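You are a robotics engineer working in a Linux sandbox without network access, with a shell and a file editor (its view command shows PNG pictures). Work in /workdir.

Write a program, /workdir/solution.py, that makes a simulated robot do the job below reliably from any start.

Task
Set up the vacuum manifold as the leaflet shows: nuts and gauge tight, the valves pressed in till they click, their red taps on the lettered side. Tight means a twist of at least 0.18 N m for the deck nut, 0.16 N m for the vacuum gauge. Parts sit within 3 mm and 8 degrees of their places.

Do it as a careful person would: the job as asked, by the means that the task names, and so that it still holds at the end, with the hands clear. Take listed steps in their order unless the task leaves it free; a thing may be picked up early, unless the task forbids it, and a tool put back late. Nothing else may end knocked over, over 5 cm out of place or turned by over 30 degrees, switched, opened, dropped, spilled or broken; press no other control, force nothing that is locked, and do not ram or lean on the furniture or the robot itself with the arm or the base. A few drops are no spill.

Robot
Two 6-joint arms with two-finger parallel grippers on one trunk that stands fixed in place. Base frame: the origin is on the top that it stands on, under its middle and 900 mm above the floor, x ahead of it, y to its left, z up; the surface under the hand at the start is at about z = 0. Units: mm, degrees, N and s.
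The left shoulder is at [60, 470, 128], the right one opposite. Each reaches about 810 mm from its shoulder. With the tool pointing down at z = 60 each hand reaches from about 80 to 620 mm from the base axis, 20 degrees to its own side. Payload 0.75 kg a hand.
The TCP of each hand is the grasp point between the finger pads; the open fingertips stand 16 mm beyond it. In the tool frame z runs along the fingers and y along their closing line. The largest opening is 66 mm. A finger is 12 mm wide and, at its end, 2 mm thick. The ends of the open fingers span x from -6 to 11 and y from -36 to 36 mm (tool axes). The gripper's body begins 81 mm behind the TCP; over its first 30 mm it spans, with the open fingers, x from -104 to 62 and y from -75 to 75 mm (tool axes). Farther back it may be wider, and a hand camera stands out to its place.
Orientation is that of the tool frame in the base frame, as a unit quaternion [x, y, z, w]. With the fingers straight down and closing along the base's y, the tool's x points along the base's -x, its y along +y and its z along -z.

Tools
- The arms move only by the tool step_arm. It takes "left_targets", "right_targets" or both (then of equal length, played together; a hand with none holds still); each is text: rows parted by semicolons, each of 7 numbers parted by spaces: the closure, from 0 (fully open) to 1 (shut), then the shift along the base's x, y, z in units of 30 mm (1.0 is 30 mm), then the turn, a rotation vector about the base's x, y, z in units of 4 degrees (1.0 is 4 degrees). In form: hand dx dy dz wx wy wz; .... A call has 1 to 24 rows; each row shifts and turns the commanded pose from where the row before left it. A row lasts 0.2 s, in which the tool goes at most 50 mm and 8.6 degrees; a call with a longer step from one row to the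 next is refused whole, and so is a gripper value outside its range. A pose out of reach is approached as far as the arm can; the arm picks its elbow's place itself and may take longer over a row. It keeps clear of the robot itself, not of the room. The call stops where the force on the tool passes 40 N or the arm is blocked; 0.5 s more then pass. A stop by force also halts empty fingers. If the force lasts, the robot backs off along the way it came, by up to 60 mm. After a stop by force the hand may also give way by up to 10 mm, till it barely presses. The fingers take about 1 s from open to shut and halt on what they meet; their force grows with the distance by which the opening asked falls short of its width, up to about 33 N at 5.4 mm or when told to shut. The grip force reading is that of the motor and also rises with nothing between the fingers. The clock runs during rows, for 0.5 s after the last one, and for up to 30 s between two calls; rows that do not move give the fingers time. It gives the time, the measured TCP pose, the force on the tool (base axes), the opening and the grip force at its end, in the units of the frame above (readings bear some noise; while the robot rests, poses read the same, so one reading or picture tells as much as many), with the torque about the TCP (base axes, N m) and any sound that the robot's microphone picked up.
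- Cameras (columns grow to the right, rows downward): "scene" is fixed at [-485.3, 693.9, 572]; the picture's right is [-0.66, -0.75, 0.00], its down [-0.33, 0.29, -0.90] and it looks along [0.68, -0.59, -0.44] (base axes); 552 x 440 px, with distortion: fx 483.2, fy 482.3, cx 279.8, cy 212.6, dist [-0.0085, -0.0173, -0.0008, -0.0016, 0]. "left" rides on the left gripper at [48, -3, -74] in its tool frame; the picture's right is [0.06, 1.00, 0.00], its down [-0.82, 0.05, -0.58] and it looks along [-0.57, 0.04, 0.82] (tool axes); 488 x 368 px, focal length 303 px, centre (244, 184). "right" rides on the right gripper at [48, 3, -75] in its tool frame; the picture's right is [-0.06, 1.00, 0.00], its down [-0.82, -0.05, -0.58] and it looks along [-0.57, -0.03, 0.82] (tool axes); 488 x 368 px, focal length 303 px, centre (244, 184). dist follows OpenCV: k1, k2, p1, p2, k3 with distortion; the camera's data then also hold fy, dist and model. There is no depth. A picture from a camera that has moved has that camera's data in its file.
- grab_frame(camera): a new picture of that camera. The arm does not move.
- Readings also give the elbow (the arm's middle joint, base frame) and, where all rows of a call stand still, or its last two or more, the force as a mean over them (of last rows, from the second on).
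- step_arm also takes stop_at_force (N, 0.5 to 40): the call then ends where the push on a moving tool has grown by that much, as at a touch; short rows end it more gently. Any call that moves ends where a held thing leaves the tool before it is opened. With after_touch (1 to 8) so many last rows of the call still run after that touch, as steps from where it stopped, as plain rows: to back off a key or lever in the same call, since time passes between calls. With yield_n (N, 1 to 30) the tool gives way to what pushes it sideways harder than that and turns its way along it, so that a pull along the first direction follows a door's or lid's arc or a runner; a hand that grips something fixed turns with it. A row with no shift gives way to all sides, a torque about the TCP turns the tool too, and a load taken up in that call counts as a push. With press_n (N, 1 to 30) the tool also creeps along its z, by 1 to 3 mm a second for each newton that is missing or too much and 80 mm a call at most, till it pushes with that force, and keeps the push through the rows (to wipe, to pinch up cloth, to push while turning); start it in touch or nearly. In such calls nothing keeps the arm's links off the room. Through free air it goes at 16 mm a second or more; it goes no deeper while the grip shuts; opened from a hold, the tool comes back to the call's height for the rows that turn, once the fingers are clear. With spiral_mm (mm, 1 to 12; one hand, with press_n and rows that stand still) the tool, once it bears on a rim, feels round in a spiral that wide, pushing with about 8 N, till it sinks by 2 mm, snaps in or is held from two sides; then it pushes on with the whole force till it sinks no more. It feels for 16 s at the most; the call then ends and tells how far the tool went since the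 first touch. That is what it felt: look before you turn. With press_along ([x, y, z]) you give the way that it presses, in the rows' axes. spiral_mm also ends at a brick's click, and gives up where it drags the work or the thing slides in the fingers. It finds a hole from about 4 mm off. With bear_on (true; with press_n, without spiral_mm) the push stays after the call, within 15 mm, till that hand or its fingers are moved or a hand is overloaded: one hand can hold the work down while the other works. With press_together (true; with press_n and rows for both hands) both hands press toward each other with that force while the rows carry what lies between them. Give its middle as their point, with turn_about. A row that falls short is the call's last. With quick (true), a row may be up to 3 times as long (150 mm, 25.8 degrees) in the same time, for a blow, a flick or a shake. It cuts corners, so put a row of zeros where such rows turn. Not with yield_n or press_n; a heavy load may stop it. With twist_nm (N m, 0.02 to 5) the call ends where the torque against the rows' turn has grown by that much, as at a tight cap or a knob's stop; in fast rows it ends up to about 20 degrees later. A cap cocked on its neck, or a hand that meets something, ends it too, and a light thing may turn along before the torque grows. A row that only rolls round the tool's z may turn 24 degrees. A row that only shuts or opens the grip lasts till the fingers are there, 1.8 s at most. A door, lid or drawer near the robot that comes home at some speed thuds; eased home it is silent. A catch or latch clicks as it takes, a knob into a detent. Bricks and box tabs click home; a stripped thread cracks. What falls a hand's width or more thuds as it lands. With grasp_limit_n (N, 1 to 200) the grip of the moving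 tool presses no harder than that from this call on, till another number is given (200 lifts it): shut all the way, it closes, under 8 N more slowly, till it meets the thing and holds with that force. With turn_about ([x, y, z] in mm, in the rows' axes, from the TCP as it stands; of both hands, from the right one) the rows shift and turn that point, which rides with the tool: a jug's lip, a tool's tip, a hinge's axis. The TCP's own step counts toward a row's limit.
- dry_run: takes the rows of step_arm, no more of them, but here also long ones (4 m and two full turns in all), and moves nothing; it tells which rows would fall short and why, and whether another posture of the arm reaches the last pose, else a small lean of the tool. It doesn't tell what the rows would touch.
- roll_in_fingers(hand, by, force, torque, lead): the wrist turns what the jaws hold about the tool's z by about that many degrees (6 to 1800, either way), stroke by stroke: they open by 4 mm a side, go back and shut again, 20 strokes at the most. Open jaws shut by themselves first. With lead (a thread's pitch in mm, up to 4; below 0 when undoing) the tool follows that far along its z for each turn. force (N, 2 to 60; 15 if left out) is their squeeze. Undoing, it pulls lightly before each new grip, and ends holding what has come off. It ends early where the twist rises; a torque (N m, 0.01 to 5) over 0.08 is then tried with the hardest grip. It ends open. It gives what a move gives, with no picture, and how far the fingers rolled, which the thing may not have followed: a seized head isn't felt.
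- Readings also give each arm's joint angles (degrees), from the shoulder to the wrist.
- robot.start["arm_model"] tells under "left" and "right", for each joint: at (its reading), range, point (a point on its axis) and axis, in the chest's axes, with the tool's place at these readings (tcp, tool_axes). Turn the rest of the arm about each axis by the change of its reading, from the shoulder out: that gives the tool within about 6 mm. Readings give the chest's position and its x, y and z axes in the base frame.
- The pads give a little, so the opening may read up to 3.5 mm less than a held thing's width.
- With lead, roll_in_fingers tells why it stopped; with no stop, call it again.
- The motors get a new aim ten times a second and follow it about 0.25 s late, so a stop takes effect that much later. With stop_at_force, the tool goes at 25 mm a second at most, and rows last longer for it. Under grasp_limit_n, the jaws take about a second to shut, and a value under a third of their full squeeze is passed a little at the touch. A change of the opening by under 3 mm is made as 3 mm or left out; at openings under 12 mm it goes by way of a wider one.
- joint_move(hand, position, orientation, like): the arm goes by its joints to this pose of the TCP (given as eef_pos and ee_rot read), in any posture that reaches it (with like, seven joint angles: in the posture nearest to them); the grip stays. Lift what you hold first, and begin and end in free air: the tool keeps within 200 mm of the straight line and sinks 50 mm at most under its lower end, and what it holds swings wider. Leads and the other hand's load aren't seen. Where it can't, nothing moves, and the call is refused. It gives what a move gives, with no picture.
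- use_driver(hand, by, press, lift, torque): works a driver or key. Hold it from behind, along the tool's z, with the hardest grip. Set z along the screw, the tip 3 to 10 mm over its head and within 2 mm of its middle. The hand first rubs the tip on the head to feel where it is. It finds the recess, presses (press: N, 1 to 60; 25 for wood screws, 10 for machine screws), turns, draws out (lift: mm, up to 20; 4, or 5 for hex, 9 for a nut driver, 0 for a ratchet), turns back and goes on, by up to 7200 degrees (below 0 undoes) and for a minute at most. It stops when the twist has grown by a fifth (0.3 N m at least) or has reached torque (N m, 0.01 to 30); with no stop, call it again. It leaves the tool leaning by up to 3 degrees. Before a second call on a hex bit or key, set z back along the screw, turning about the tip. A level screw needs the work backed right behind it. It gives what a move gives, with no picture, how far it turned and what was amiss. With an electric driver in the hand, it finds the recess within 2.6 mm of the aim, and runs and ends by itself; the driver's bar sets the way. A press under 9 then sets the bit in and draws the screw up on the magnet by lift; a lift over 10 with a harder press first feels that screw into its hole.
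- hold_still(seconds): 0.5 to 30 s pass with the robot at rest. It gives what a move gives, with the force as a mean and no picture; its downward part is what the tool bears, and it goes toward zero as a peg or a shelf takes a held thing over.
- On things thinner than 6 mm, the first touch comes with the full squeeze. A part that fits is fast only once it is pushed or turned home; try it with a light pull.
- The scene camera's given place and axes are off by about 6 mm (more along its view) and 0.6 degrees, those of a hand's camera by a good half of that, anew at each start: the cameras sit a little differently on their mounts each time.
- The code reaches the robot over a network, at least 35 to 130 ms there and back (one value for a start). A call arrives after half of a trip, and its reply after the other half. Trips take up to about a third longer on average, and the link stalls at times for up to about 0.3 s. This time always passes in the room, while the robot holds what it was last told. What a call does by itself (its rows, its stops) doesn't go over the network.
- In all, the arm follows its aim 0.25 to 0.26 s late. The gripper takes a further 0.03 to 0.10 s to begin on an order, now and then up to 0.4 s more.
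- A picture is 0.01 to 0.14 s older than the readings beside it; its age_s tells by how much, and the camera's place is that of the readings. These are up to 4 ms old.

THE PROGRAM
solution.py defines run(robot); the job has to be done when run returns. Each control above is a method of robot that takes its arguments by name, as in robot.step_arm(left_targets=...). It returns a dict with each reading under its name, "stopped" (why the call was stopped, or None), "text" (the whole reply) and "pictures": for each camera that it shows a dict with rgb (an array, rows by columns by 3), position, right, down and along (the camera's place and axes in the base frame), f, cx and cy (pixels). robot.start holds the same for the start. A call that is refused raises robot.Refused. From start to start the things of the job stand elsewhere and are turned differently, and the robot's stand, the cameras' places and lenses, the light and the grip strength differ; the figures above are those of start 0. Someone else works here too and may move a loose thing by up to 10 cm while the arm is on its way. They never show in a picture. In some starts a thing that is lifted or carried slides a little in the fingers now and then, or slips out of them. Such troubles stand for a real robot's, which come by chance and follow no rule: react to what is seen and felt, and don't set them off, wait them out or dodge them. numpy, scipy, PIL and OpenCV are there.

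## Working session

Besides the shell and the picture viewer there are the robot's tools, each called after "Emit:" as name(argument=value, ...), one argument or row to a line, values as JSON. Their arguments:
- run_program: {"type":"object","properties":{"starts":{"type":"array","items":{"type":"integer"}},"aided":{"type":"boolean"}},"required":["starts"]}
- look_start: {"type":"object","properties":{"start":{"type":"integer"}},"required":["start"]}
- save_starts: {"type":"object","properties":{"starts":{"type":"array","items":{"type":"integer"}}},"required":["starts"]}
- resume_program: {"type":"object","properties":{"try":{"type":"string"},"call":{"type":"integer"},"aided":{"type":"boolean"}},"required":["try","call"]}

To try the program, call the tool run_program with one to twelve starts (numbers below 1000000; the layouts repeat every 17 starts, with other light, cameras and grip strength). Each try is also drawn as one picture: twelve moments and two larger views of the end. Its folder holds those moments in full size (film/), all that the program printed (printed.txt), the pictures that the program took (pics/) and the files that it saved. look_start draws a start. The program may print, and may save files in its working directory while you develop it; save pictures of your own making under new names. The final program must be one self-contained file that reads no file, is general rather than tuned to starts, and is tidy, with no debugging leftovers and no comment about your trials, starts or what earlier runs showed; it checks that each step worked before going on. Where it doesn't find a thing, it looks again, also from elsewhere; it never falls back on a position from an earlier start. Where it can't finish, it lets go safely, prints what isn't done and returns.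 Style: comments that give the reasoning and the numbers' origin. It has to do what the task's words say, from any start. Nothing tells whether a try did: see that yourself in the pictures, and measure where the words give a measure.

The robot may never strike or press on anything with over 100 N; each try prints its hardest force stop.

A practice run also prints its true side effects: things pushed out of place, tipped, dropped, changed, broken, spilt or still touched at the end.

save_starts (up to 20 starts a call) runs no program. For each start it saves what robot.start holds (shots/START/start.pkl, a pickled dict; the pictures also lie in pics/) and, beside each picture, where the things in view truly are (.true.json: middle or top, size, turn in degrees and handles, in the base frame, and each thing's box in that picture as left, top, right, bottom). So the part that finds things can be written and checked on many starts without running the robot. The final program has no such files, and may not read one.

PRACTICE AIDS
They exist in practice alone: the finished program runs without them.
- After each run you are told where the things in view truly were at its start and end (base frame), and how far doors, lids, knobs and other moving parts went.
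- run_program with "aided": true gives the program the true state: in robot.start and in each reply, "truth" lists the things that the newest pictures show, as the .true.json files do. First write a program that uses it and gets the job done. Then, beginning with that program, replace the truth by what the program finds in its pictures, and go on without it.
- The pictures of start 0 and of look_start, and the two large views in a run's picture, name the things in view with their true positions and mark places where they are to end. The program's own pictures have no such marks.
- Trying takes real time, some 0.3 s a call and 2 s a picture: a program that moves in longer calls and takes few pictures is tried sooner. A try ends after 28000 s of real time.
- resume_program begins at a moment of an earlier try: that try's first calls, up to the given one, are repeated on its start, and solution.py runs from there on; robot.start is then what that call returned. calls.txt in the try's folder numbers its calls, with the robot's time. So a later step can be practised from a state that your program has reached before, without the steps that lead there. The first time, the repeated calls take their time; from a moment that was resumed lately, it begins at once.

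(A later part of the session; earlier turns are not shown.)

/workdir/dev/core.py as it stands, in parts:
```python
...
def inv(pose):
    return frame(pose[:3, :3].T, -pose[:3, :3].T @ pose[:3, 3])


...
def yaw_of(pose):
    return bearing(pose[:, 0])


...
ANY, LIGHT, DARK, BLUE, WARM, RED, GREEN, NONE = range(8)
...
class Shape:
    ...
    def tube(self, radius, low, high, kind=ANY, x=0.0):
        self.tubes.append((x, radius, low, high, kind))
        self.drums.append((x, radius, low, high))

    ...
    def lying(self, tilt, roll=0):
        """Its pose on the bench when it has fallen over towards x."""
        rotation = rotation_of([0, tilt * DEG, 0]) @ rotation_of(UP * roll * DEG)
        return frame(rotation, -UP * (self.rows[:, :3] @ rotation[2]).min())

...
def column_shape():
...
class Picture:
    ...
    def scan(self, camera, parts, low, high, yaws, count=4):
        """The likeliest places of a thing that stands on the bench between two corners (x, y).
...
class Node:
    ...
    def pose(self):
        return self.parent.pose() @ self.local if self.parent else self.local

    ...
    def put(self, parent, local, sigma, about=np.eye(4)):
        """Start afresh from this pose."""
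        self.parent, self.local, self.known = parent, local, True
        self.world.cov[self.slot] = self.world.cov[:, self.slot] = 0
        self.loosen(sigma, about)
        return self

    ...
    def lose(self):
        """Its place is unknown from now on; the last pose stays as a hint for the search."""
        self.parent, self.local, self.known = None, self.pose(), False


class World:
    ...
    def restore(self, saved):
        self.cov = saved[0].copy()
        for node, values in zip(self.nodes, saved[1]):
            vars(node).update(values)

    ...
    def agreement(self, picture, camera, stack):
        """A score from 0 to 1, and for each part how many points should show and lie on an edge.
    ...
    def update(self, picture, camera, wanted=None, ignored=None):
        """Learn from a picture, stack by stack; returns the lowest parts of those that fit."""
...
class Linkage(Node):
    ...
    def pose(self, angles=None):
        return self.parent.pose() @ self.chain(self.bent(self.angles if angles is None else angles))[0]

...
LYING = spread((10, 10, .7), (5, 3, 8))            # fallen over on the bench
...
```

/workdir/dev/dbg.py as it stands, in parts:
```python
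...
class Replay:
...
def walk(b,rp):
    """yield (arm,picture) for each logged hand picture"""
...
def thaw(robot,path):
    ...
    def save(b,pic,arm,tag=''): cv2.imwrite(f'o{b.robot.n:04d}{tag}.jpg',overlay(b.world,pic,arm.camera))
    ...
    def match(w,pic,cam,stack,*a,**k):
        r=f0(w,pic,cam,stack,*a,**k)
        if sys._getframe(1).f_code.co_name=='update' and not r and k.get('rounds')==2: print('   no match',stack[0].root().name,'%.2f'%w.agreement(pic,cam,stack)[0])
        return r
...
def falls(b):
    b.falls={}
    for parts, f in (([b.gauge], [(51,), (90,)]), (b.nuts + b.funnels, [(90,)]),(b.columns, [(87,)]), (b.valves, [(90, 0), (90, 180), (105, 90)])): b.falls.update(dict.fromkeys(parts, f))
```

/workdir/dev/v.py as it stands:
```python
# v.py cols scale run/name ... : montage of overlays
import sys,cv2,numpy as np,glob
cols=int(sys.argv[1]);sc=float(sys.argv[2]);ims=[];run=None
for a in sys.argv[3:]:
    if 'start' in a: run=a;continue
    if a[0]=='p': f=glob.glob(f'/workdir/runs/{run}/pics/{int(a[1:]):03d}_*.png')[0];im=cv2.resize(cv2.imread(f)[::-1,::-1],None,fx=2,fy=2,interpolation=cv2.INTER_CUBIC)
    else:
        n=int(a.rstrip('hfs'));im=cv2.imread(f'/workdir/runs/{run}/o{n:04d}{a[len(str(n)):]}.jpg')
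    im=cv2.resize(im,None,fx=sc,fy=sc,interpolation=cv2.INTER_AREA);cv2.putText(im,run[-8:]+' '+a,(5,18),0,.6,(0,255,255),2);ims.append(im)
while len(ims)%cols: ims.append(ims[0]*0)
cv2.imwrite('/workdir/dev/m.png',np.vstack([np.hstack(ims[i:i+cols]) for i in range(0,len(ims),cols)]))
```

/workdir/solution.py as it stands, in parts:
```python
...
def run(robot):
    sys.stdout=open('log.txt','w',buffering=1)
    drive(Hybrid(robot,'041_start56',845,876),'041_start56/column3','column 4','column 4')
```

```bash
cd /workdir; python - <<'EOF'
import cv2,numpy as np
a=[cv2.imread(f'dev/m{k}.png') for k in ('04153','04456','04156')]
cv2.imwrite('dev/m.png',np.vstack([a[0],np.hstack([a[1][:,:400],a[2][:,:1200]])]))
EOF
python dev/v.py 3 0.5 044_start56 923 925 928 932 942 944 >/dev/null; mv dev/m.png dev/m2.png;  python - <<'EOF'
import cv2,numpy as np
a=[cv2.imread(f'/workdir/dev/m{k}.png') for k in ('04153','04456','04156')]
m=np.vstack([a[0],np.hstack([a[1][:,:400],a[2][:,:1200]])]);b=cv2.imread('/workdir/dev/m2.png');b=cv2.resize(b,(1600,b.shape[0]*1600//b.shape[1]))
cv2.imwrite('/workdir/dev/m.png',np.vstack([m,b]))
EOF
```

```text
(no output)
```

View /workdir/dev/m.png

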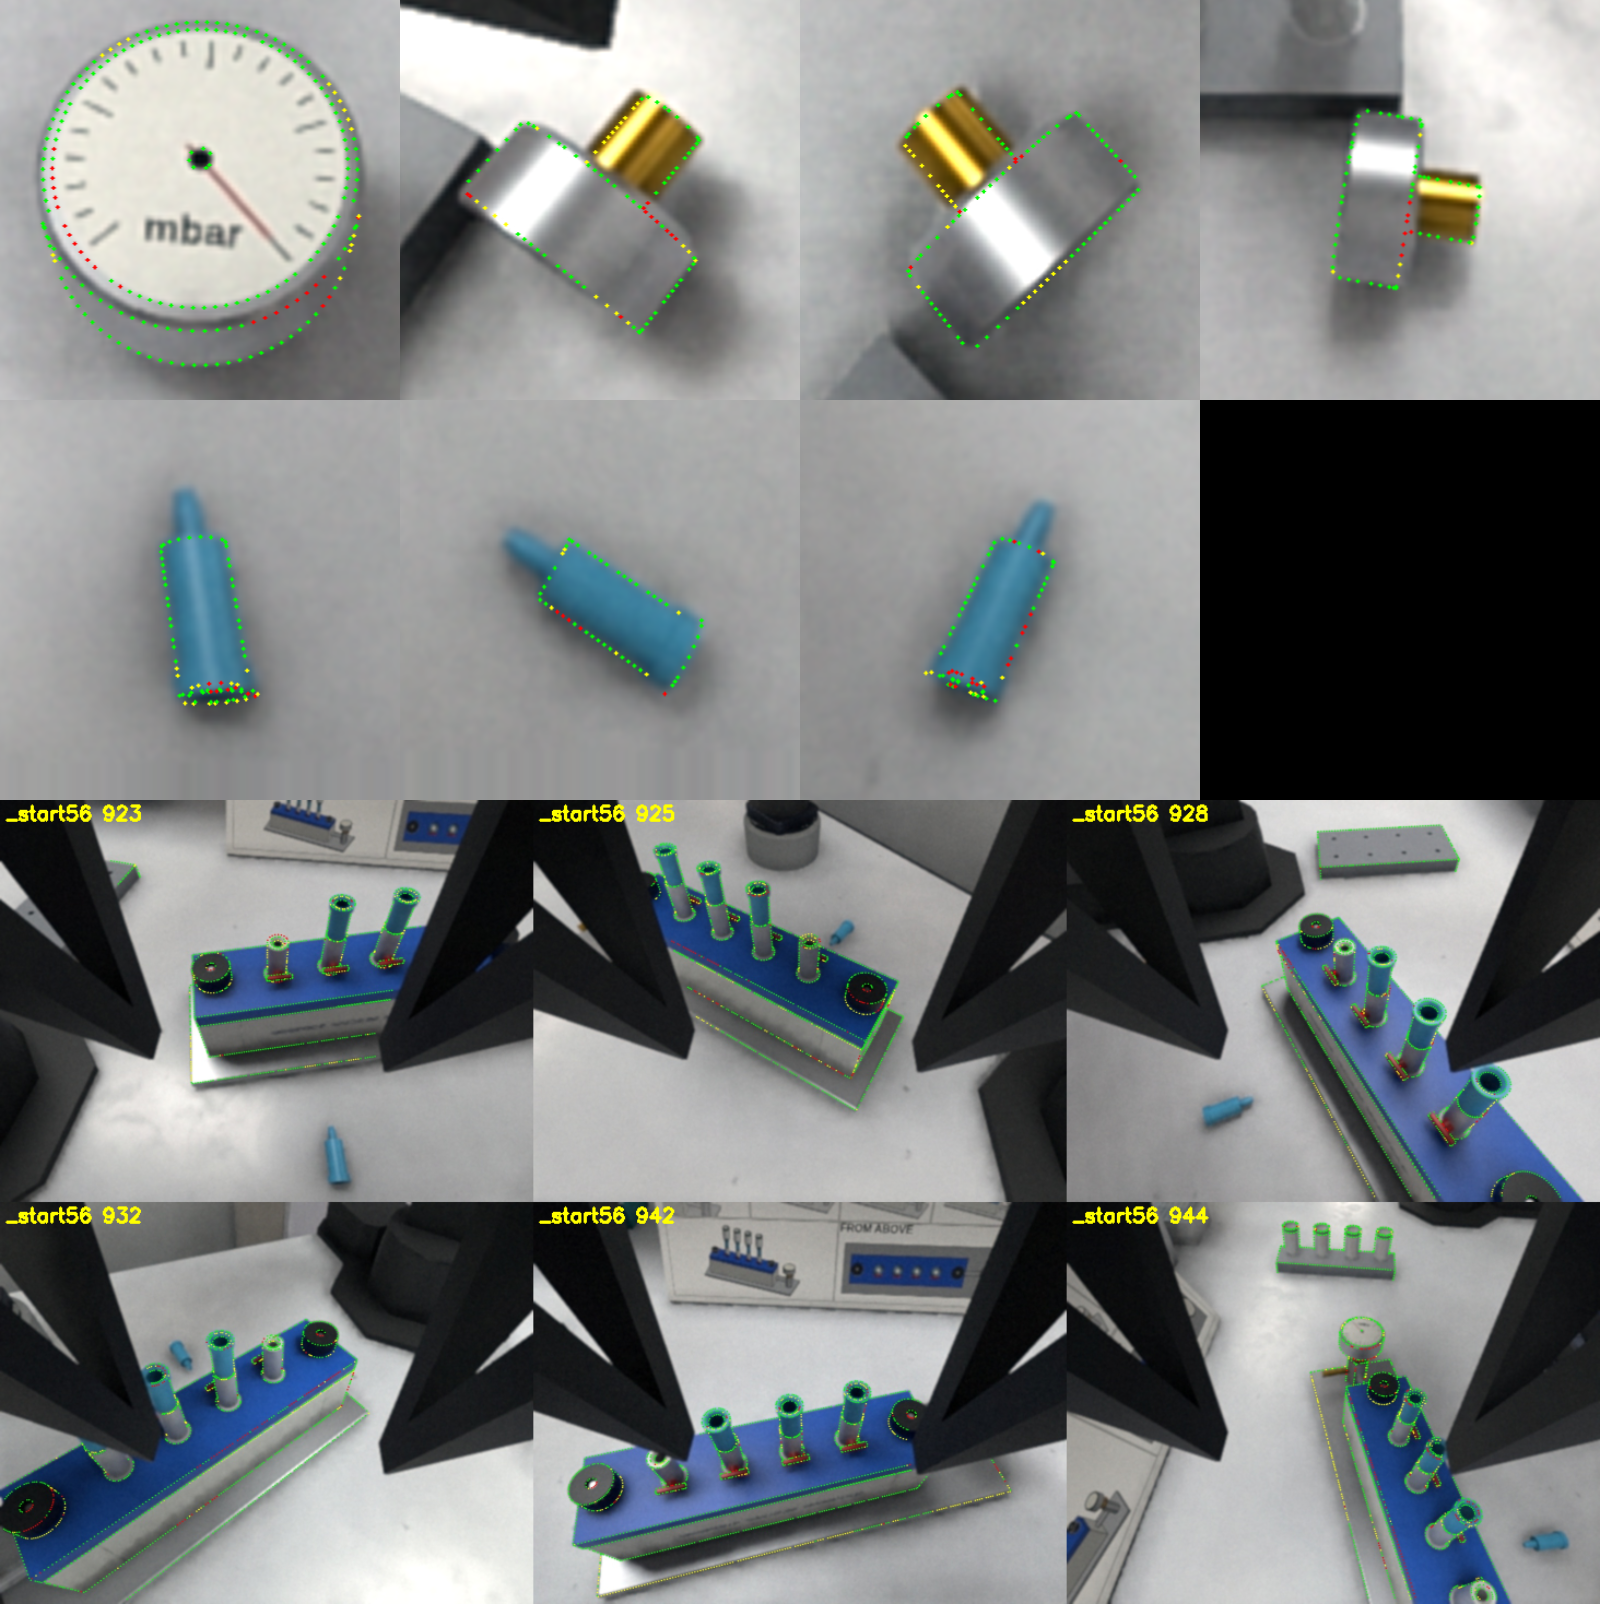

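```bash
cd /workdir; export OMP_NUM_THREADS=1 OPENBLAS_NUM_THREADS=1; cat > /tmp/t2.py <<'EOF'
import sys; sys.path.insert(0,'/workdir/dev')
from dbg import *
rp=Replay(f'/workdir/runs/044_start56/log.pkl');rp.Refused=RuntimeError
t,b=thaw(rp,'041_start56/column3');b.robot=b.left.robot=b.right.robot=rp;falls(b);off=845
part=b.columns[3];part.lose();rp.n=921-off-2
for arm,pic in walk(b,rp):
    w=b.world;w.update(pic,arm.camera,b.base);s=w.save()
    if rp.n+off in (923,925,928,932,944):
      for kind,tip in ((ANY,0),(BLUE,0),(BLUE,1)):
        sh=column_shape();sh.tubes=[(*sh.tubes[0][:4],kind)]
        if tip: sh.tube(2.4,0,10,BLUE)
        part.shape=sh;rest=sh.lying(87);cam=arm.camera.pose()
        pl=pic.scan(cam,[(sh,rest)],(10,0),(500,500),range(0,360,10));out=[]
        for p in pl:
            part.put(None,p@rest,LYING,inv(rest));c=w.match(pic,arm.camera,[part],.3,1)
            out.append('(%.0f %.0f %.0f) %.2f %s'%(*p[:2,3],yaw_of(p),w.agreement(pic,arm.camera,[part])[0],c and c[part]));w.restore(s);part.shape=sh
        print(rp.n+off,kind,tip,*out)
    w.restore(s)
    if rp.n+off>=944: break
EOF
python /tmp/t2.py
```

```text
923 0 0 (40 166 10) 0.74 [50 37] (86 174 180) 0.69 [81 55] (310 172 0) 0.75 [9 7] (172 262 110) 0.00 None
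923 3 0 (86 176 -170) 0.72 [77 54] (42 168 10) 0.73 [50 37] (356 158 170) 0.92 [8 7] (56 166 20) 0.73 [50 37]
923 3 1 (86 176 -170) 0.72 [87 62] (40 168 10) 0.61 [59 36] (54 166 20) 0.61 [60 37] (334 110 -10) 0.83 [14 12]
925 0 0 (86 176 -170) 0.90 [39 35] (98 274 20) 0.19 None (42 164 20) 0.77 [26 18] (124 6 -120) 0.76 [11  7]
925 3 0 (84 176 -170) 0.88 [40 35] (42 164 20) 0.57 [24 12] (140 34 -60) 0.14 None (124 92 -70) 1.00 [9 9]
925 3 1 (84 176 -170) 0.93 [48 43] (44 164 20) 0.50 [65 36] (142 34 -70) 1.00 [10 10] (58 168 20) 0.49 [33 14]
928 0 0 (44 158 20) 0.25 None (242 218 -120) 0.00 None (88 172 -170) 0.50 [48 27] (42 172 0) 0.20 None
928 3 0 (86 176 -170) 0.63 [46 35] (42 168 10) 0.44 [70 34] (144 308 110) 0.00 None (200 324 100) 0.75 [6 5]
928 3 1 (86 176 -170) 0.68 [57 47] (52 174 0) 0.11 None (206 326 110) 0.73 [12 11] (198 272 70) 0.00 None
932 0 0 (86 176 -170) 0.81 [37 28] (96 216 100) 0.36 [14 11] (40 172 0) 0.51 [61 30] (82 218 -20) 0.00 None
932 3 0 (84 176 -170) 0.97 [39 38] (40 168 10) 0.56 [64 36] (94 216 100) 0.50 [12 11] (82 262 -70) 0.53 [12 10]
932 3 1 (84 176 -170) 0.91 [44 40] (42 168 10) 0.50 [67 34] (94 220 100) 0.78 [14 13] (76 280 100) 0.80 [9 8]
944 0 0 (86 176 -170) 0.79 [46 34] (166 30 60) 0.00 None (148 90 50) 0.00 None (44 164 20) 0.48 [71 34]
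944 3 0 (86 176 -170) 0.87 [48 43] (42 164 20) 0.43 [74 39] (156 84 -70) 0.15 None (170 40 110) 0.53 [8 6]
944 3 1 (84 176 -170) 0.88 [56 50] (44 164 20) 0.36 [76 36] (166 46 100) 0.26 None (58 168 20) 0.39 [80 39]
```

```bash
cd /workdir && ls && wc -l src/*.py && ls dev && cat dev/full.py && cat dev/dbg.py
```

```text
cases
dev
pics
runs
shots
solution.py
src
src_bak38
src_bak41
start0
  103 src/a_geometry.py
  247 src/b_shapes.py
  159 src/c_vision.py
  258 src/d_world.py
  346 src/e_arm.py
  190 src/f_bench.py
  319 src/g_hands.py
  179 src/h_job.py
 1801 total
__pycache__
ba0.py
ba1.pkl
ba1.py
ba2.pkl
ba2.py
bench123.pkl
bench34.pkl
bench39.pkl
bench456.pkl
build.py
c004.pkl
cases.py
cases033.pkl
core.py
core_old.py
dbg.py
edge0.py
edit.py
fing.pkl
fing.py
full.py
g.py
k1.py
k2.pkl
k2.py
k3.py
k4.py
k5.py
k6.py
kin0.py
lib0.py
m.png
m0.png
m04153.png
m04156.png
m04456.png
m1.png
m2.png
mont.py
o_003_left.png
o_006_left.png
o_008_left.png
o_010_left.png
o_013_left.png
o_015_left.png
o_017_left.png
o_021_left.png
o_026_left.png
o_029_left.png
o_031_left.png
o_034_left.png
o_036_left.png
o_040_left.png
o_042_left.png
o_046_right.png
o_049_right.png
o_051_right.png
o_053_right.png
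ortho.py
ov.py
ov2.py
rec_new.out
rec_old.out
replay.out
replay.py
ring.py
scene.py
shapes0.py
show.py
slides.py
sum.py
t_bench.py
t_cal.py
t_case.py
t_cmd.py
t_find.py
t_fing.py
t_fing2.py
t_ly.py
t_m.py
t_match.py
t_plan.py
t_reach.py
t_rec.py
t_score.py
t_score2.py
t_stiff.py
t_survey.py
t_tr.py
v.py
vis0.py
zoom.py
import sys; sys.path.insert(0,'/workdir/dev')
from dbg import *
def run(robot):
    sys.stdout=open('log.txt','w',buffering=1)
    drive(robot)
import core
from core import *
np.set_printoptions(precision=2,suppress=True,linewidth=200)
def overlay(world,pic,cam,sc=2,parts=None):
    im=cv2.resize(np.clip(pic.rgb*1.2,0,255).astype(np.uint8)[:,:,::-1],None,fx=sc,fy=sc,interpolation=cv2.INTER_CUBIC)
    for part,(P,uv,n,k) in world.sightings(pic,cam,parts or world.parts()).items():
        off=pic.search(uv,n,k,3)[0]
        for p,o in zip(uv,np.abs(off).min(1)): cv2.circle(im,tuple(((p+.5)*sc*16-8).astype(int).tolist()),6*sc,(0,255,0) if o<.9 else (0,255,255) if o<2 else (0,0,255),-1,cv2.LINE_AA,4)
    return im[::-1,::-1].copy()
def ps(T): return '(%.1f %.1f %.1f yaw %.1f tilt %.1f)'%(*T[:3,3],yaw_of(T),tilt_of(T))
def cs(c): return ' '.join('%s:%d/%d'%(p.name,v[1],v[0]) for p,v in c.items())
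def grid(ims,cols):
    ims=list(ims)
    while len(ims)%cols: ims.append(np.zeros_like(ims[0]))
    return np.vstack([np.hstack(ims[i:i+cols]) for i in range(0,len(ims),cols)])
import pickle,time,os,sys,traceback
class Tap:
    """robot wrapper: counts and logs calls"""
    def __init__(s,robot,n=0): s.r=robot;s.start=robot.start;s.Refused=robot.Refused;s.n=n;s.log=[('start',{},robot.start)];s.verbose=False
    def __getattr__(s,name):
        def call(**kw):
            r=getattr(s.r,name)(**kw);s.n+=1;s.log.append((name,kw,r));return r
        return call
    def dump(s): pickle.dump(s.log,open('log.pkl','wb'))
class Replay:
    Refused=RuntimeError
    def __init__(s,f): s.log=pickle.load(open(f,'rb'));s.start=s.log[0][2];s.n=0
    def __getattr__(s,name):
        def call(**kw):
            s.n+=1;assert s.log[s.n][0]==name,(s.n,name,s.log[s.n][0]);return s.log[s.n][2]
        return call
def walk(b,rp):
    """yield (arm,picture) for each logged hand picture"""
    while rp.n+1<len(rp.log):
        name,kw,r=rp.log[rp.n+1]
        if name=='grab_frame' and kw['camera']!='scene':
            arm=getattr(b,kw['camera']);yield arm,arm.photo()
        else:
            rp.n+=1
            if 'left_eef_pos' in r: b.left.note(r);b.right.note(r)
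def survey(b):
    for arm,views,want in((b.right,((250,-160,260,90),(250,-260,260,90),(250,-350,260,90)),[b.trough,b.funnel_rack,b.gauge,*b.nuts]),(b.left,((190,130,260,0),(250,330,230,-90),(260,380,220,0),(320,440,220,90)),[b.base,b.deck,b.rack])):
        for v in views:
            arm.travel(pointing(*v),220);pic,c=b.look(arm)
            for th in want:
                if not th.known: b.find(th,arm,pic)
def freeze(b,name):
    t=b.robot;b.robot=b.left.robot=b.right.robot=None;tr=b.troubles;b.troubles=None
    pickle.dump((t.n,b),open(name+'.pkl','wb'));print('== state',name,'call',t.n)
    b.robot=b.left.robot=b.right.robot=t;b.troubles=tr
def thaw(robot,path):
    n,b=pickle.load(open('/workdir/runs/'+path+'.pkl','rb'));t=Tap(robot,n);b.robot=b.left.robot=b.right.robot=t
    for p in b.world.nodes:
        f=getattr(core,p.name.replace('manifold ','').replace('waste ','').split(' ')[0]+'_shape',None)
        if f and 'rack' not in p.name: p.shape=f()
    b.troubles=(Trouble,robot.Refused,np.linalg.LinAlgError)
    if not hasattr(b,'failed_grips'):
        b.failed_grips=Counter();b.left.calibrated=b.right.calibrated=True
        for p in b.world.nodes:
            p.seats={};p.source=None
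            if p.hold: p.hold=Hold(*p.hold)
        for r,d in b.racked.items():
            for p,l in d.items(): p.seats[r]=l
    new={p.name:p for p in Job(type('R',(),dict(start=pickle.load(open('/workdir/runs/'+path.split('/')[0]+'/log.pkl','rb'))[0][2],Refused=RuntimeError))).world.nodes if p.name} if 'pictures' in pickle.load(open('/workdir/runs/'+path.split('/')[0]+'/log.pkl','rb'))[0][2] else {}
    for p in b.world.nodes:
        if p.name in new:
            p.hold=new[p.name].hold
            for k,v in vars(new[p.name]).items():
                if not hasattr(p,k): setattr(p,k,v)
    for a in (b.left,b.right):
        if not hasattr(a,'heard'): a.heard=''
        if not hasattr(a,'top'): a.top=a.links.angles
        if not hasattr(a,'commanded'): a.commanded=a.links.read_pose(a.links.angles)[:3,:3]
    return t,b
def see(b,arm,tag=''):
    pic,c=b.look(arm);cv2.imwrite(f'o{b.robot.n:03d}{tag}.png',overlay(b.world,pic,arm.camera));print(b.robot.n,tag,cs(c));return pic,c
def st(arm,T=None,tag=''):
    r=arm.reply;h=arm.side
    print(arm.robot.n,tag,'t%.0f'%r['time'],'err' if T is not None else 'at',gap(T,arm.pose())/spread(1,1) if T is not None else ps(arm.pose()),'F',np.array(r[h+'_wrist_force']),'w',r[h+'_gripper_width'],r[h+'_gripper_force'],r['stopped'] or '',r.get('sound') or '')
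def extra(r): print('   >',' | '.join(l for l in r['text'].split('\n') if not l.startswith(('left_','right_','time','chest','truth'))))
def _trace(s,miss,turn): print('      settle',miss,turn)

# ---- instrumentation for the whole job
def short(t): return (t or '').replace('the force on the tool','F').replace(' (left hand)','').replace(' (right hand)','').split(';')[0].replace('stopped in row','row').replace('changed by as much as was asked','')[:60]
def instrument(level=1):
    if getattr(core,'_instr',0): return
    core._instr=1
    def wrap_(cls,name,after=None,before=None):
        f=getattr(cls,name)
        def g(self,*a,**k):
            if before: before(self,*a,**k)
            r=f(self,*a,**k)
            if after: after(self,r,*a,**k)
            return r
        setattr(cls,name,g)
    def head(arm): return '%d t%.0f %s'%(arm.robot.n,arm.reply['time'],arm.side[0])
    def save(b,pic,arm,tag=''): cv2.imwrite(f'o{b.robot.n:04d}{tag}.jpg',overlay(b.world,pic,arm.camera))
    def a_look(b,r,arm,*a):
        save(b,r[0],arm);print(head(arm),'look',' '.join('%s:%.2f/%d'%(t.name,sc,sum(v[0] for v in c.values())) for t in r[1] for sc,c in [b.world.agreement(r[0],arm.camera,[p for p in t.stack() if p is not (a[1:] or [0])[0]])]).replace('manifold ','').replace('waste ','').replace('funnel ','f').replace('valve ','v').replace('column ','c').replace('nut ','n'))
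    wrap_(core.Bench,'look',a_look)
    def a_find(b,r,th,arm,pic):
        if r: save(b,pic,arm,'f')
        print(head(arm),'find',th.name,ps(th.pose()) if r else 'NO')
    wrap_(core.Bench,'find',a_find)
    def a_hold(b,r,arm):
        pic=r[0];p=arm.held;sc,c=b.world.agreement(pic,arm.camera,[p]);save(b,pic,arm,'h')
        print(head(arm),'hold' if r[1] else 'hold NOT',cs(c),'%.2f'%sc,'in tool',p.local[:3,3],'tilt %.1f'%tilt_of(p.local),'w',arm.opening)
    wrap_(core.Hands,'see_hold',a_hold)
    def a_send(arm,r,steps,**o):
        q=arm.reply;snd=[l for l in q['text'].split('\n') if not l.startswith(('left_','right_','time','chest','truth','stopped','left joints','right joints'))]
        if q['stopped'] or any(k in o for k in('press_n','twist_nm','stop_at_force')) or q.get('sound'):
            print(head(arm),' '.join(f'{k[:6]}={v:.3g}' for k,v in o.items() if k!='press_along'),'tips',apply(arm.pose(),(0,0,17)),'F',np.array(q[arm.side+'_wrist_force']),'Tz',q[arm.side+'_wrist_torque'][2],'j6 %.0f'%arm.rolled(),'w',arm.opening,short(q['stopped']),' | '.join(snd)[:160])
    wrap_(core.Arm,'send',a_send)
    def a_lower(b,r,arm,place,force): print(head(arm),'lower -> height %.1f'%r,'miss',gap(place,arm.held.pose())[:2])
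    wrap_(core.Hands,'lower',a_lower)
    def a_appr(arm,r,target,point=(0,0,15),*a,**k): print(head(arm),'approach miss',gap(target@at(*point),arm.pose()@at(*point))/spread(1,1))
    wrap_(core.Arm,'approach',a_appr)
    wrap_(core.Hands,'pick',lambda b,r,arm,p:print(head(arm),'PICKED',p.name,'w',arm.opening,'heading %.0f'%heading(arm.pose()),'lean %.0f'%tilt_of(arm.pose())))
    wrap_(core.Arm,'photo',lambda arm,pic:setattr(core,'_pic',pic))
    def a_seated(b,r,arm,goal):
        sc,c=b.world.agreement(core._pic,arm.camera,[goal.part])
        save(b,core._pic,arm,'s');print(head(arm),'SEAT',cs(c),'%.2f'%sc,r,'base',ps(b.base.pose()))
    wrap_(core.Hands,'misfit',a_seated)
    def say(*a):
        e=sys.exc_info()[2]
        print(*a,*(['BACKOFF',' > '.join('%s:%d'%(f.name,f.lineno) for f in traceback.extract_tb(e) if f.name not in('g','drive'))] if e else []))
    core.print=say
    f0=core.World.match
    def match(w,pic,cam,stack,*a,**k):
        r=f0(w,pic,cam,stack,*a,**k)
        if sys._getframe(1).f_code.co_name=='update' and not r and k.get('rounds')==2: print('   no match',stack[0].root().name,'%.2f'%w.agreement(pic,cam,stack)[0])
        return r
    core.World.match=match
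    wrap_(core.Hands,'set_down',before=lambda b,arm,spot:print(head(arm),'set down at',ps(spot)))
def drive(robot,state=None,first=None,last=None):
    instrument();import shutil;shutil.copy('/workdir/dev/core.py','core_used.py')
    if state: t,b=thaw(robot,state)
    else: t=Tap(robot);b=Job(t)
    steps=b.steps();names=[n for n,_ in steps]
    try:
        for name,step in steps[names.index(first) if first else 0:names.index(last)+1 if last else None]:
            print('=====',name)
            if not b.insist(name,step): print('TROUBLE gave up');b.stop();break
            freeze(b,name.replace(' ',''))
    except Exception as e:
        print('TROUBLE',e);print(' > '.join('%s:%d'%(f.name,f.lineno) for f in traceback.extract_tb(e.__traceback__) if f.name not in('g','drive')))
    finally: t.dump();sys.stdout.flush()
    return t,b
def rel(b,part,other):
    J=World.relative(part,other);return np.sqrt(np.diag(J@b.world.cov@J.T))/spread(1,1)
class Hybrid:
    """logged replies from call n0 to call n1, then the live robot"""
    def __init__(s,robot,run,n0,n1): s.r=robot;s.Refused=robot.Refused;s.start=robot.start;s.l=pickle.load(open(f'/workdir/runs/{run}/log.pkl','rb'));s.k=n0;s.n1=n1
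    def __getattr__(s,name):
        def call(**kw):
            s.k+=1
            if s.k<=s.n1:
                assert s.l[s.k][0]==name,(s.k,name);return s.l[s.k][2]
            return getattr(s.r,name)(**kw)
        return call
def falls(b):
    b.falls={}
    for parts, f in (([b.gauge], [(51,), (90,)]), (b.nuts + b.funnels, [(90,)]),(b.columns, [(87,)]), (b.valves, [(90, 0), (90, 180), (105, 90)])): b.falls.update(dict.fromkeys(parts, f))
```

```bash
cd /workdir && cat src/g_hands.py
```

```text
# ---------------------------------------------------------------------------- handling things

PADS = at(2.4, 0, 8)                          # the middle of the grip, in the tool frame
SETTLED = spread(.05, (.4, .4, .5))           # the push fits have some play
SHIFTED = spread((1, .4, 1), (1, 3, 2))       # between flat pads a part mainly rocks and slides
WATCH = pointing(185, 0, 160, 180, 20)        # a hand that looks along the base, 70 mm off the other


def heading(pose):
    """Where a tool's camera looks."""
    return wrap(yaw_of(pose) + 180)


class Hands(Bench):
    """Picking up, setting down and fitting."""

    def see_hold(self, arm):
        """Look how the part sits in the fingers now; returns the picture and whether it showed."""
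        part, picture = arm.held, arm.photo()
        for scale in (1, 2):
            part.loosen(SHIFTED * scale, inv(part.local) @ PADS)
            if self.world.match(picture, arm.camera, part.stack()):
                return picture, True
        return picture, False

    def check_hold(self, arm):
        picture, shown = self.see_hold(arm)
        if not shown:
            raise Trouble(f"the {arm.held.name} does not show in the fingers")
        return picture

    def pick(self, arm, part):
        hold, empty = part.hold, 0
        if arm.held is part:
            return
        if not part.root().known:
            self.relocate(part.root(), arm)
        for _ in range(6):
            choice = self.best_grip(arm, part, part.pose(), part.stack() or [part])[1]
            if choice is None:
                raise Trouble(f"the {part.name} is out of the {arm.side} arm's reach")
            grip = grip_pose(hold, *choice)
            self.failed_grips[part, choice] += 1               # until it has worked
            arm.travel(part.pose() @ grip @ STAND_OFF, self.safe_height(arm))
            arm.set_opening(hold.opening, grasp_limit_n=hold.force)
            if not self.in_place(arm, part.root()):
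                continue
            arm.move(at(z=20) @ part.pose() @ grip @ at(z=-12))
            if not self.in_place(arm, part.root()):
                continue
            if arm.approach(at(z=9) @ part.pose() @ grip):
                if arm.glide(part.pose() @ grip, stop_at_force=12):
                    arm.relax()
                arm.set_opening(0)
            if abs(arm.opening - hold.width) < 3:
                if part.root() is not self.base:
                    part.source = part.pose()
                part.hand_to(arm.tool, spread(.8, .5))
                part.local[1, 3] -= (part.local @ grip @ PADS)[1, 3]      # the pads centre it
                arm.held = part
                return self.failed_grips.clear()
            empty += arm.opening < .6 * hold.width
            arm.set_opening(hold.opening)
            arm.move(at(z=50) @ arm.pose(), step=15)
            if empty > 1:
                part.lose()
                break
        raise Trouble(f"cannot get hold of the {part.name}")

    def lift(self, arm, height=40):
        arm.move(at(z=height) @ arm.pose(), step=12)
        self.check_hold(arm)

    def release(self, arm, parent):
        """Open the fingers, and draw them off upwards."""
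        part, arm.held = arm.held, None
        part.in_hand = part.local
        part.hand_to(parent, spread(1, 2))
        arm.set_opening(min(part.hold.width + 13, part.hold.opening))
        arm.move(at(z=45) @ arm.pose(), step=12)

    def check_empty(self, arm, part):
        """A light part can cling to a finger.  Shutting the fingers tells, and takes hold again."""
        arm.set_opening(0)
        if abs(arm.opening - part.hold.width) < 3:
            arm.held = part.put(arm.tool, part.in_hand, spread(2, 4))
            raise Trouble(f"the {part.name} has clung to the fingers")

    def lower(self, arm, place, force):
        """Sink until the held part bears on something; returns its height over this place.

        The joints' friction can pass for a touch, so it goes on as long as it gets any lower.
        """
        part, height = arm.held, np.inf
        for _ in range(4):
            below = at(z=-9) @ place @ inv(part.local)
            if height < np.inf:
                below = at(z=-9 - height) @ arm.pose()
            arm.glide(below, stop_at_force=force)
            height, before = gap(place, part.pose())[2], height
            if height < 2.5 or height > before - 1:
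                break
        return height

    def set_down(self, arm, spot):
        """Carry the held thing to a spot on the bench; just over the bench if that way is free."""
        thing = arm.held
        self.lift(arm, 10)
        above = at(z=10) @ spot @ inv(thing.local)
        way = gap(arm.pose(), above)
        points = arm.outline()
        if min(self.clearance(apply(frame(None, share * way[:3]) @ arm.pose(), points), [])
               for share in np.linspace(0, 1, 12)) > 10 + np.linalg.norm(way[3:]) * 150:
            arm.move(above, step=15)
        else:
            arm.travel(above, self.safe_height(arm))
        self.check_hold(arm)
        self.lower(arm, spot, 6)
        self.release(arm, None)
        if tilt_of(spot) < 1:
            thing.put(None, on_bench(thing.pose()), NUDGED)
        self.in_place(arm, thing)

    def put_back(self, arm):
        """Return the held part to where it came from, by feel alone."""
        part = arm.held
        arm.travel(at(z=20) @ part.source @ inv(part.local), self.safe_height(arm))
        self.lower(arm, part.source, 6)
        self.release(arm, None)

    def relay_spot(self, giver, taker):
        """A free spot where one hand can set down what it holds, and this or the other can work."""
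        thing = giver.held
        stack, hand, offers = thing.stack(), hand_points(thing.hold.opening), []
        # The giver should face the middle; a long thing is to lie across the arms' way.
        yaw, middle = yaw_of(thing.pose()), 70 if giver is self.right else -70
        yaw -= wrap(heading(giver.pose()) - middle) if thing.hold.yaws is ROUND else wrap(yaw, 180)
        for x, y in product(range(130, 340, 20), range(-370, 400, 10)):
            spot = at(x, y, 0, yaw)
            if tilt_of(thing.source) > 40:    # a lying part points its top at the taker
                turn = bearing(taker.links.shoulder - (x, y, 0)) - bearing(thing.source[:, 2])
                spot = at(x, y, thing.source[2, 3], turn) @ frame(thing.source[:3, :3])
            room = min(self.clearance(apply(spot, thing.shape.rows[::4, :3]), stack),
                       self.clearance(apply(spot @ inv(thing.local), hand), stack))
            far = max(np.hypot(*(arm.links.shoulder[:2] - (x, y))) for arm in (giver, taker))
            if room > 12:
                offers.append((abs(far - 400) - 2 * min(room, 35) - min(x, 170), spot))
        best, most = None, -10
        for _, spot in sorted(offers, key=lambda offer: offer[0])[:60]:
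            if most < 10 and all(giver.posture_for(at(z=z) @ spot @ inv(thing.local)) is not None for z in (0, 60)):
                merit = min(self.best_grip(taker, part, spot @ inv(thing.pose()) @ part.pose(), stack)[0]
                            for part in stack[1:] or stack)
                best, most = (spot, merit) if merit > most else (best, most)
        if best is None:
            raise Trouble(f"there is no free spot to pass the {thing.name} to the {taker.side} hand")
        return best

    def pass_on(self, giver, taker, thing):
        """Move a thing to where the taker can take it, or take from it."""
        self.park(self.other(giver))
        self.pick(giver, thing)
        self.homes.setdefault(thing, on_bench(thing.source))
        self.set_down(giver, self.relay_spot(giver, taker))

    def take(self, arm, part):
        """Get a part into this hand, with the other's help if it is too far off."""
        other = self.other(arm)
        for _ in range(3):
            if arm.held is not part:
                if not part.root().known:
                    self.relocate(part.root(), self.left if part.pose()[1, 3] > 0 else self.right)
                if other.held or self.best_grip(arm, part, part.pose(), part.root().stack())[1] is None:
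                    self.pass_on(other, arm, part.root())
                self.park(other)
                self.pick(arm, part)
                self.lift(arm)
            if tilt_of(part.local) < 60:
                return
            self.pass_on(arm, arm, part)      # it lay so that it could only be taken from above
        raise Trouble(f"the {part.name} lies too awkwardly")

    def turn_in_seat(self, arm, goal):
        """How to turn the held part so as to suit the camera, as far as its symmetry allows."""
        part, seat = arm.held, goal.support.pose() @ goal.seat
        turn = yaw_of(goal.support.root().pose()) + goal.facing - heading(seat @ inv(part.local))
        if part.hold.yaws is not ROUND:
            return turn - wrap(turn, 360 / len(part.hold.yaws))
        if tilt_of(part.local) < 30:
            return turn
        body = hand_points(part.hold.opening)

        def merit(turn):
            """A hand that leans far needs room and reach above all."""
            tool = seat @ at(yaw=turn) @ inv(part.local)
            postures = [arm.posture_for(at(z=z) @ tool) for z in (0, 80)]
            if any(angles is None for angles in postures):
                return -np.inf
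            return min(self.clearance(apply(tool, body[body[:, 2] < -40]), [part]), 25) - abs(postures[0][5]) / 20

        return max(ROUND, key=merit)

    def fit(self, arm, goal):
        """Put the held part into its seat."""
        part, support, root, depth = arm.held, goal.support, goal.support.root(), goal.depth
        seat = part.seats[support] = goal.seat @ at(yaw=self.turn_in_seat(arm, goal))

        def place():
            """Upright, whatever the lean of the part below."""
            pose = support.pose() @ seat
            return at(z=pose[2, 3]) @ on_bench(pose)

        def tool(height, shift=(0, 0), tilt=(0, 0)):
            axes, (x, y, z) = root.pose()[:3, :3], place()[:3, 3]
            moved = frame(rotation_of(axes @ (*tilt, 0) * DEG), (x, y, z) + axes @ (*shift, height))
            return moved @ at(-x, -y, -z) @ place() @ inv(part.local)

        def sight(picture):
            if goal.bulky:
                return root in self.look(eye, part)[1]
            return root in self.world.update(picture, arm.camera, root, part)

        def straight_in():
            """The fits leave about a millimetre.  Each approach misses by chance, so take a good one."""
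            for _ in range(4):
                arm.approach(frame(None, bias) @ tool(depth + 1.5), part.local[:3, 3], 7)
                if np.linalg.norm((gap(place(), part.pose())[:3] - bias)[:2]) < .75:
                    break

        def corner_first():
            """Tilted, one corner dips in with 4 mm to spare, and the two walls there guide the rest."""
            tilt = np.array([10, -3])
            arm.approach(frame(None, bias) @ tool(depth + 4.5, (3, 3), tilt), part.local[:3, 3], 0)
            arm.move(tool(depth + 2, (-2.5, -2.5), tilt), tool(depth - 6, (-2.5, -2.5), .7 * tilt),
                     tool(depth - 16, (-1, -1)), step=2, stop_at_force=15)

        eye = self.other(arm) if goal.bulky else arm
        bias, sighted = np.zeros(3), False
        for attempt in range(10):
            if not sighted:
                self.park(self.other(arm))
                arm.travel(tool(depth + 45, goal.aside), self.safe_height(arm))
                self.check_hold(arm)
                if goal.bulky:
                    eye.travel(root.pose() @ WATCH, self.safe_height(eye))
                if not self.in_place(eye, root):
                    continue
            arm.move(tool(depth + 20))
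            sighted = sight(self.check_hold(arm))
            (corner_first if goal.bulky else straight_in)()
            if self.lower(arm, frame(None, bias) @ place(), 6) < goal.rest:
                sight(self.see_hold(arm)[0])  # the fingers may have slid down the part instead
                if gap(place(), part.pose())[2] < goal.rest:
                    return
            # It bears on a rim.  Aim half a millimetre to the other side first, and then all round.
            bias = apply(at(yaw=137 * attempt), gap(part.pose(), place())[:3] * (1, 1, 0))
            bias *= .5 / np.linalg.norm(bias)
            arm.move(at(z=12) @ arm.pose(), step=6)
            root.loosen(NUDGED / 3)
        raise Trouble(f"the {part.name} does not go into its place")

    def misfit(self, arm, goal):
        """Look how far a part that was let go is from its seat, in mm and degrees."""
        part = goal.part
        for attempt in range(3):
            if attempt == 1:
                self.check_empty(arm, part)
            if attempt:                       # a wider view, from farther back
                arm.set_opening(FULL_OPENING)
                arm.move(arm.raised(arm.pose() @ at(15), arm.pose()[2, 3] + 30))
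            part.put(goal.support, goal.seat, LET_GO)
            self.base.loosen(NUDGED)
            for other in self.valves + self.columns + self.funnels:
                other.loosen(SETTLED)
            picture, fitted = self.look(arm, self.base, part)
            if self.base not in fitted:
                self.find(self.base, arm, picture)
            elif self.world.match(picture, arm.camera, [part]):
                return gap(goal.seat, part.local) / spread(1, 1)
        part.lose()
        raise Trouble(f"the {part.name} does not show at its place")

    def screw(self, arm, part, seat, tips):
        """Run a nut or the gauge down its thread, stroke by stroke, and tighten it.

        Off the wrist's axis a gripped part would drag the base round, so each grip is aimed anew.
        """
        def grip():
            return pointing(*apply(self.base.pose() @ seat, UP * tips), heading(arm.pose())) @ at(-.5, 0, -17)

        def regrip(rolled, force):
            arm.set_opening(part.hold.opening)
            arm.roll(rolled - arm.rolled())
            part.loosen(spread((.05, .05, 1), .01))
            self.base.loosen(NUDGED)
            if not self.in_place(arm, self.base):
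                raise Trouble("the base has moved")
            for _ in range(3):
                if np.abs(gap(arm.pose() @ at(z=15), grip() @ at(z=15)) / spread((1.3, 1.3, 3.5), 1.5)).max() < 1:
                    break
                arm.approach(grip(), aside=6)
                arm.relax()
            arm.set_opening(0, grasp_limit_n=force)
            if arm.opening < .6 * part.hold.width:
                part.lose()
                raise Trouble(f"the {part.name} is not on its thread")

        for _ in range(14):
            regrip(-160, 18)
            # A stroke takes it 0.9 mm down.  The last ones are slow, as a stop comes 0.25 s late.
            if arm.roll(160 - arm.rolled(), 23 if gap(seat, part.local)[2] > 2.3 else 7, twist_nm=.12):
                part.local = at(z=-.9) @ part.local
                continue
            regrip(-100, 200)
            if not arm.roll(57, 2.5, twist_nm=.25):
                arm.set_opening(part.hold.opening)
                return arm.move(at(z=45) @ arm.pose(), step=12)
        raise Trouble(f"the {part.name} does not get tight")
```

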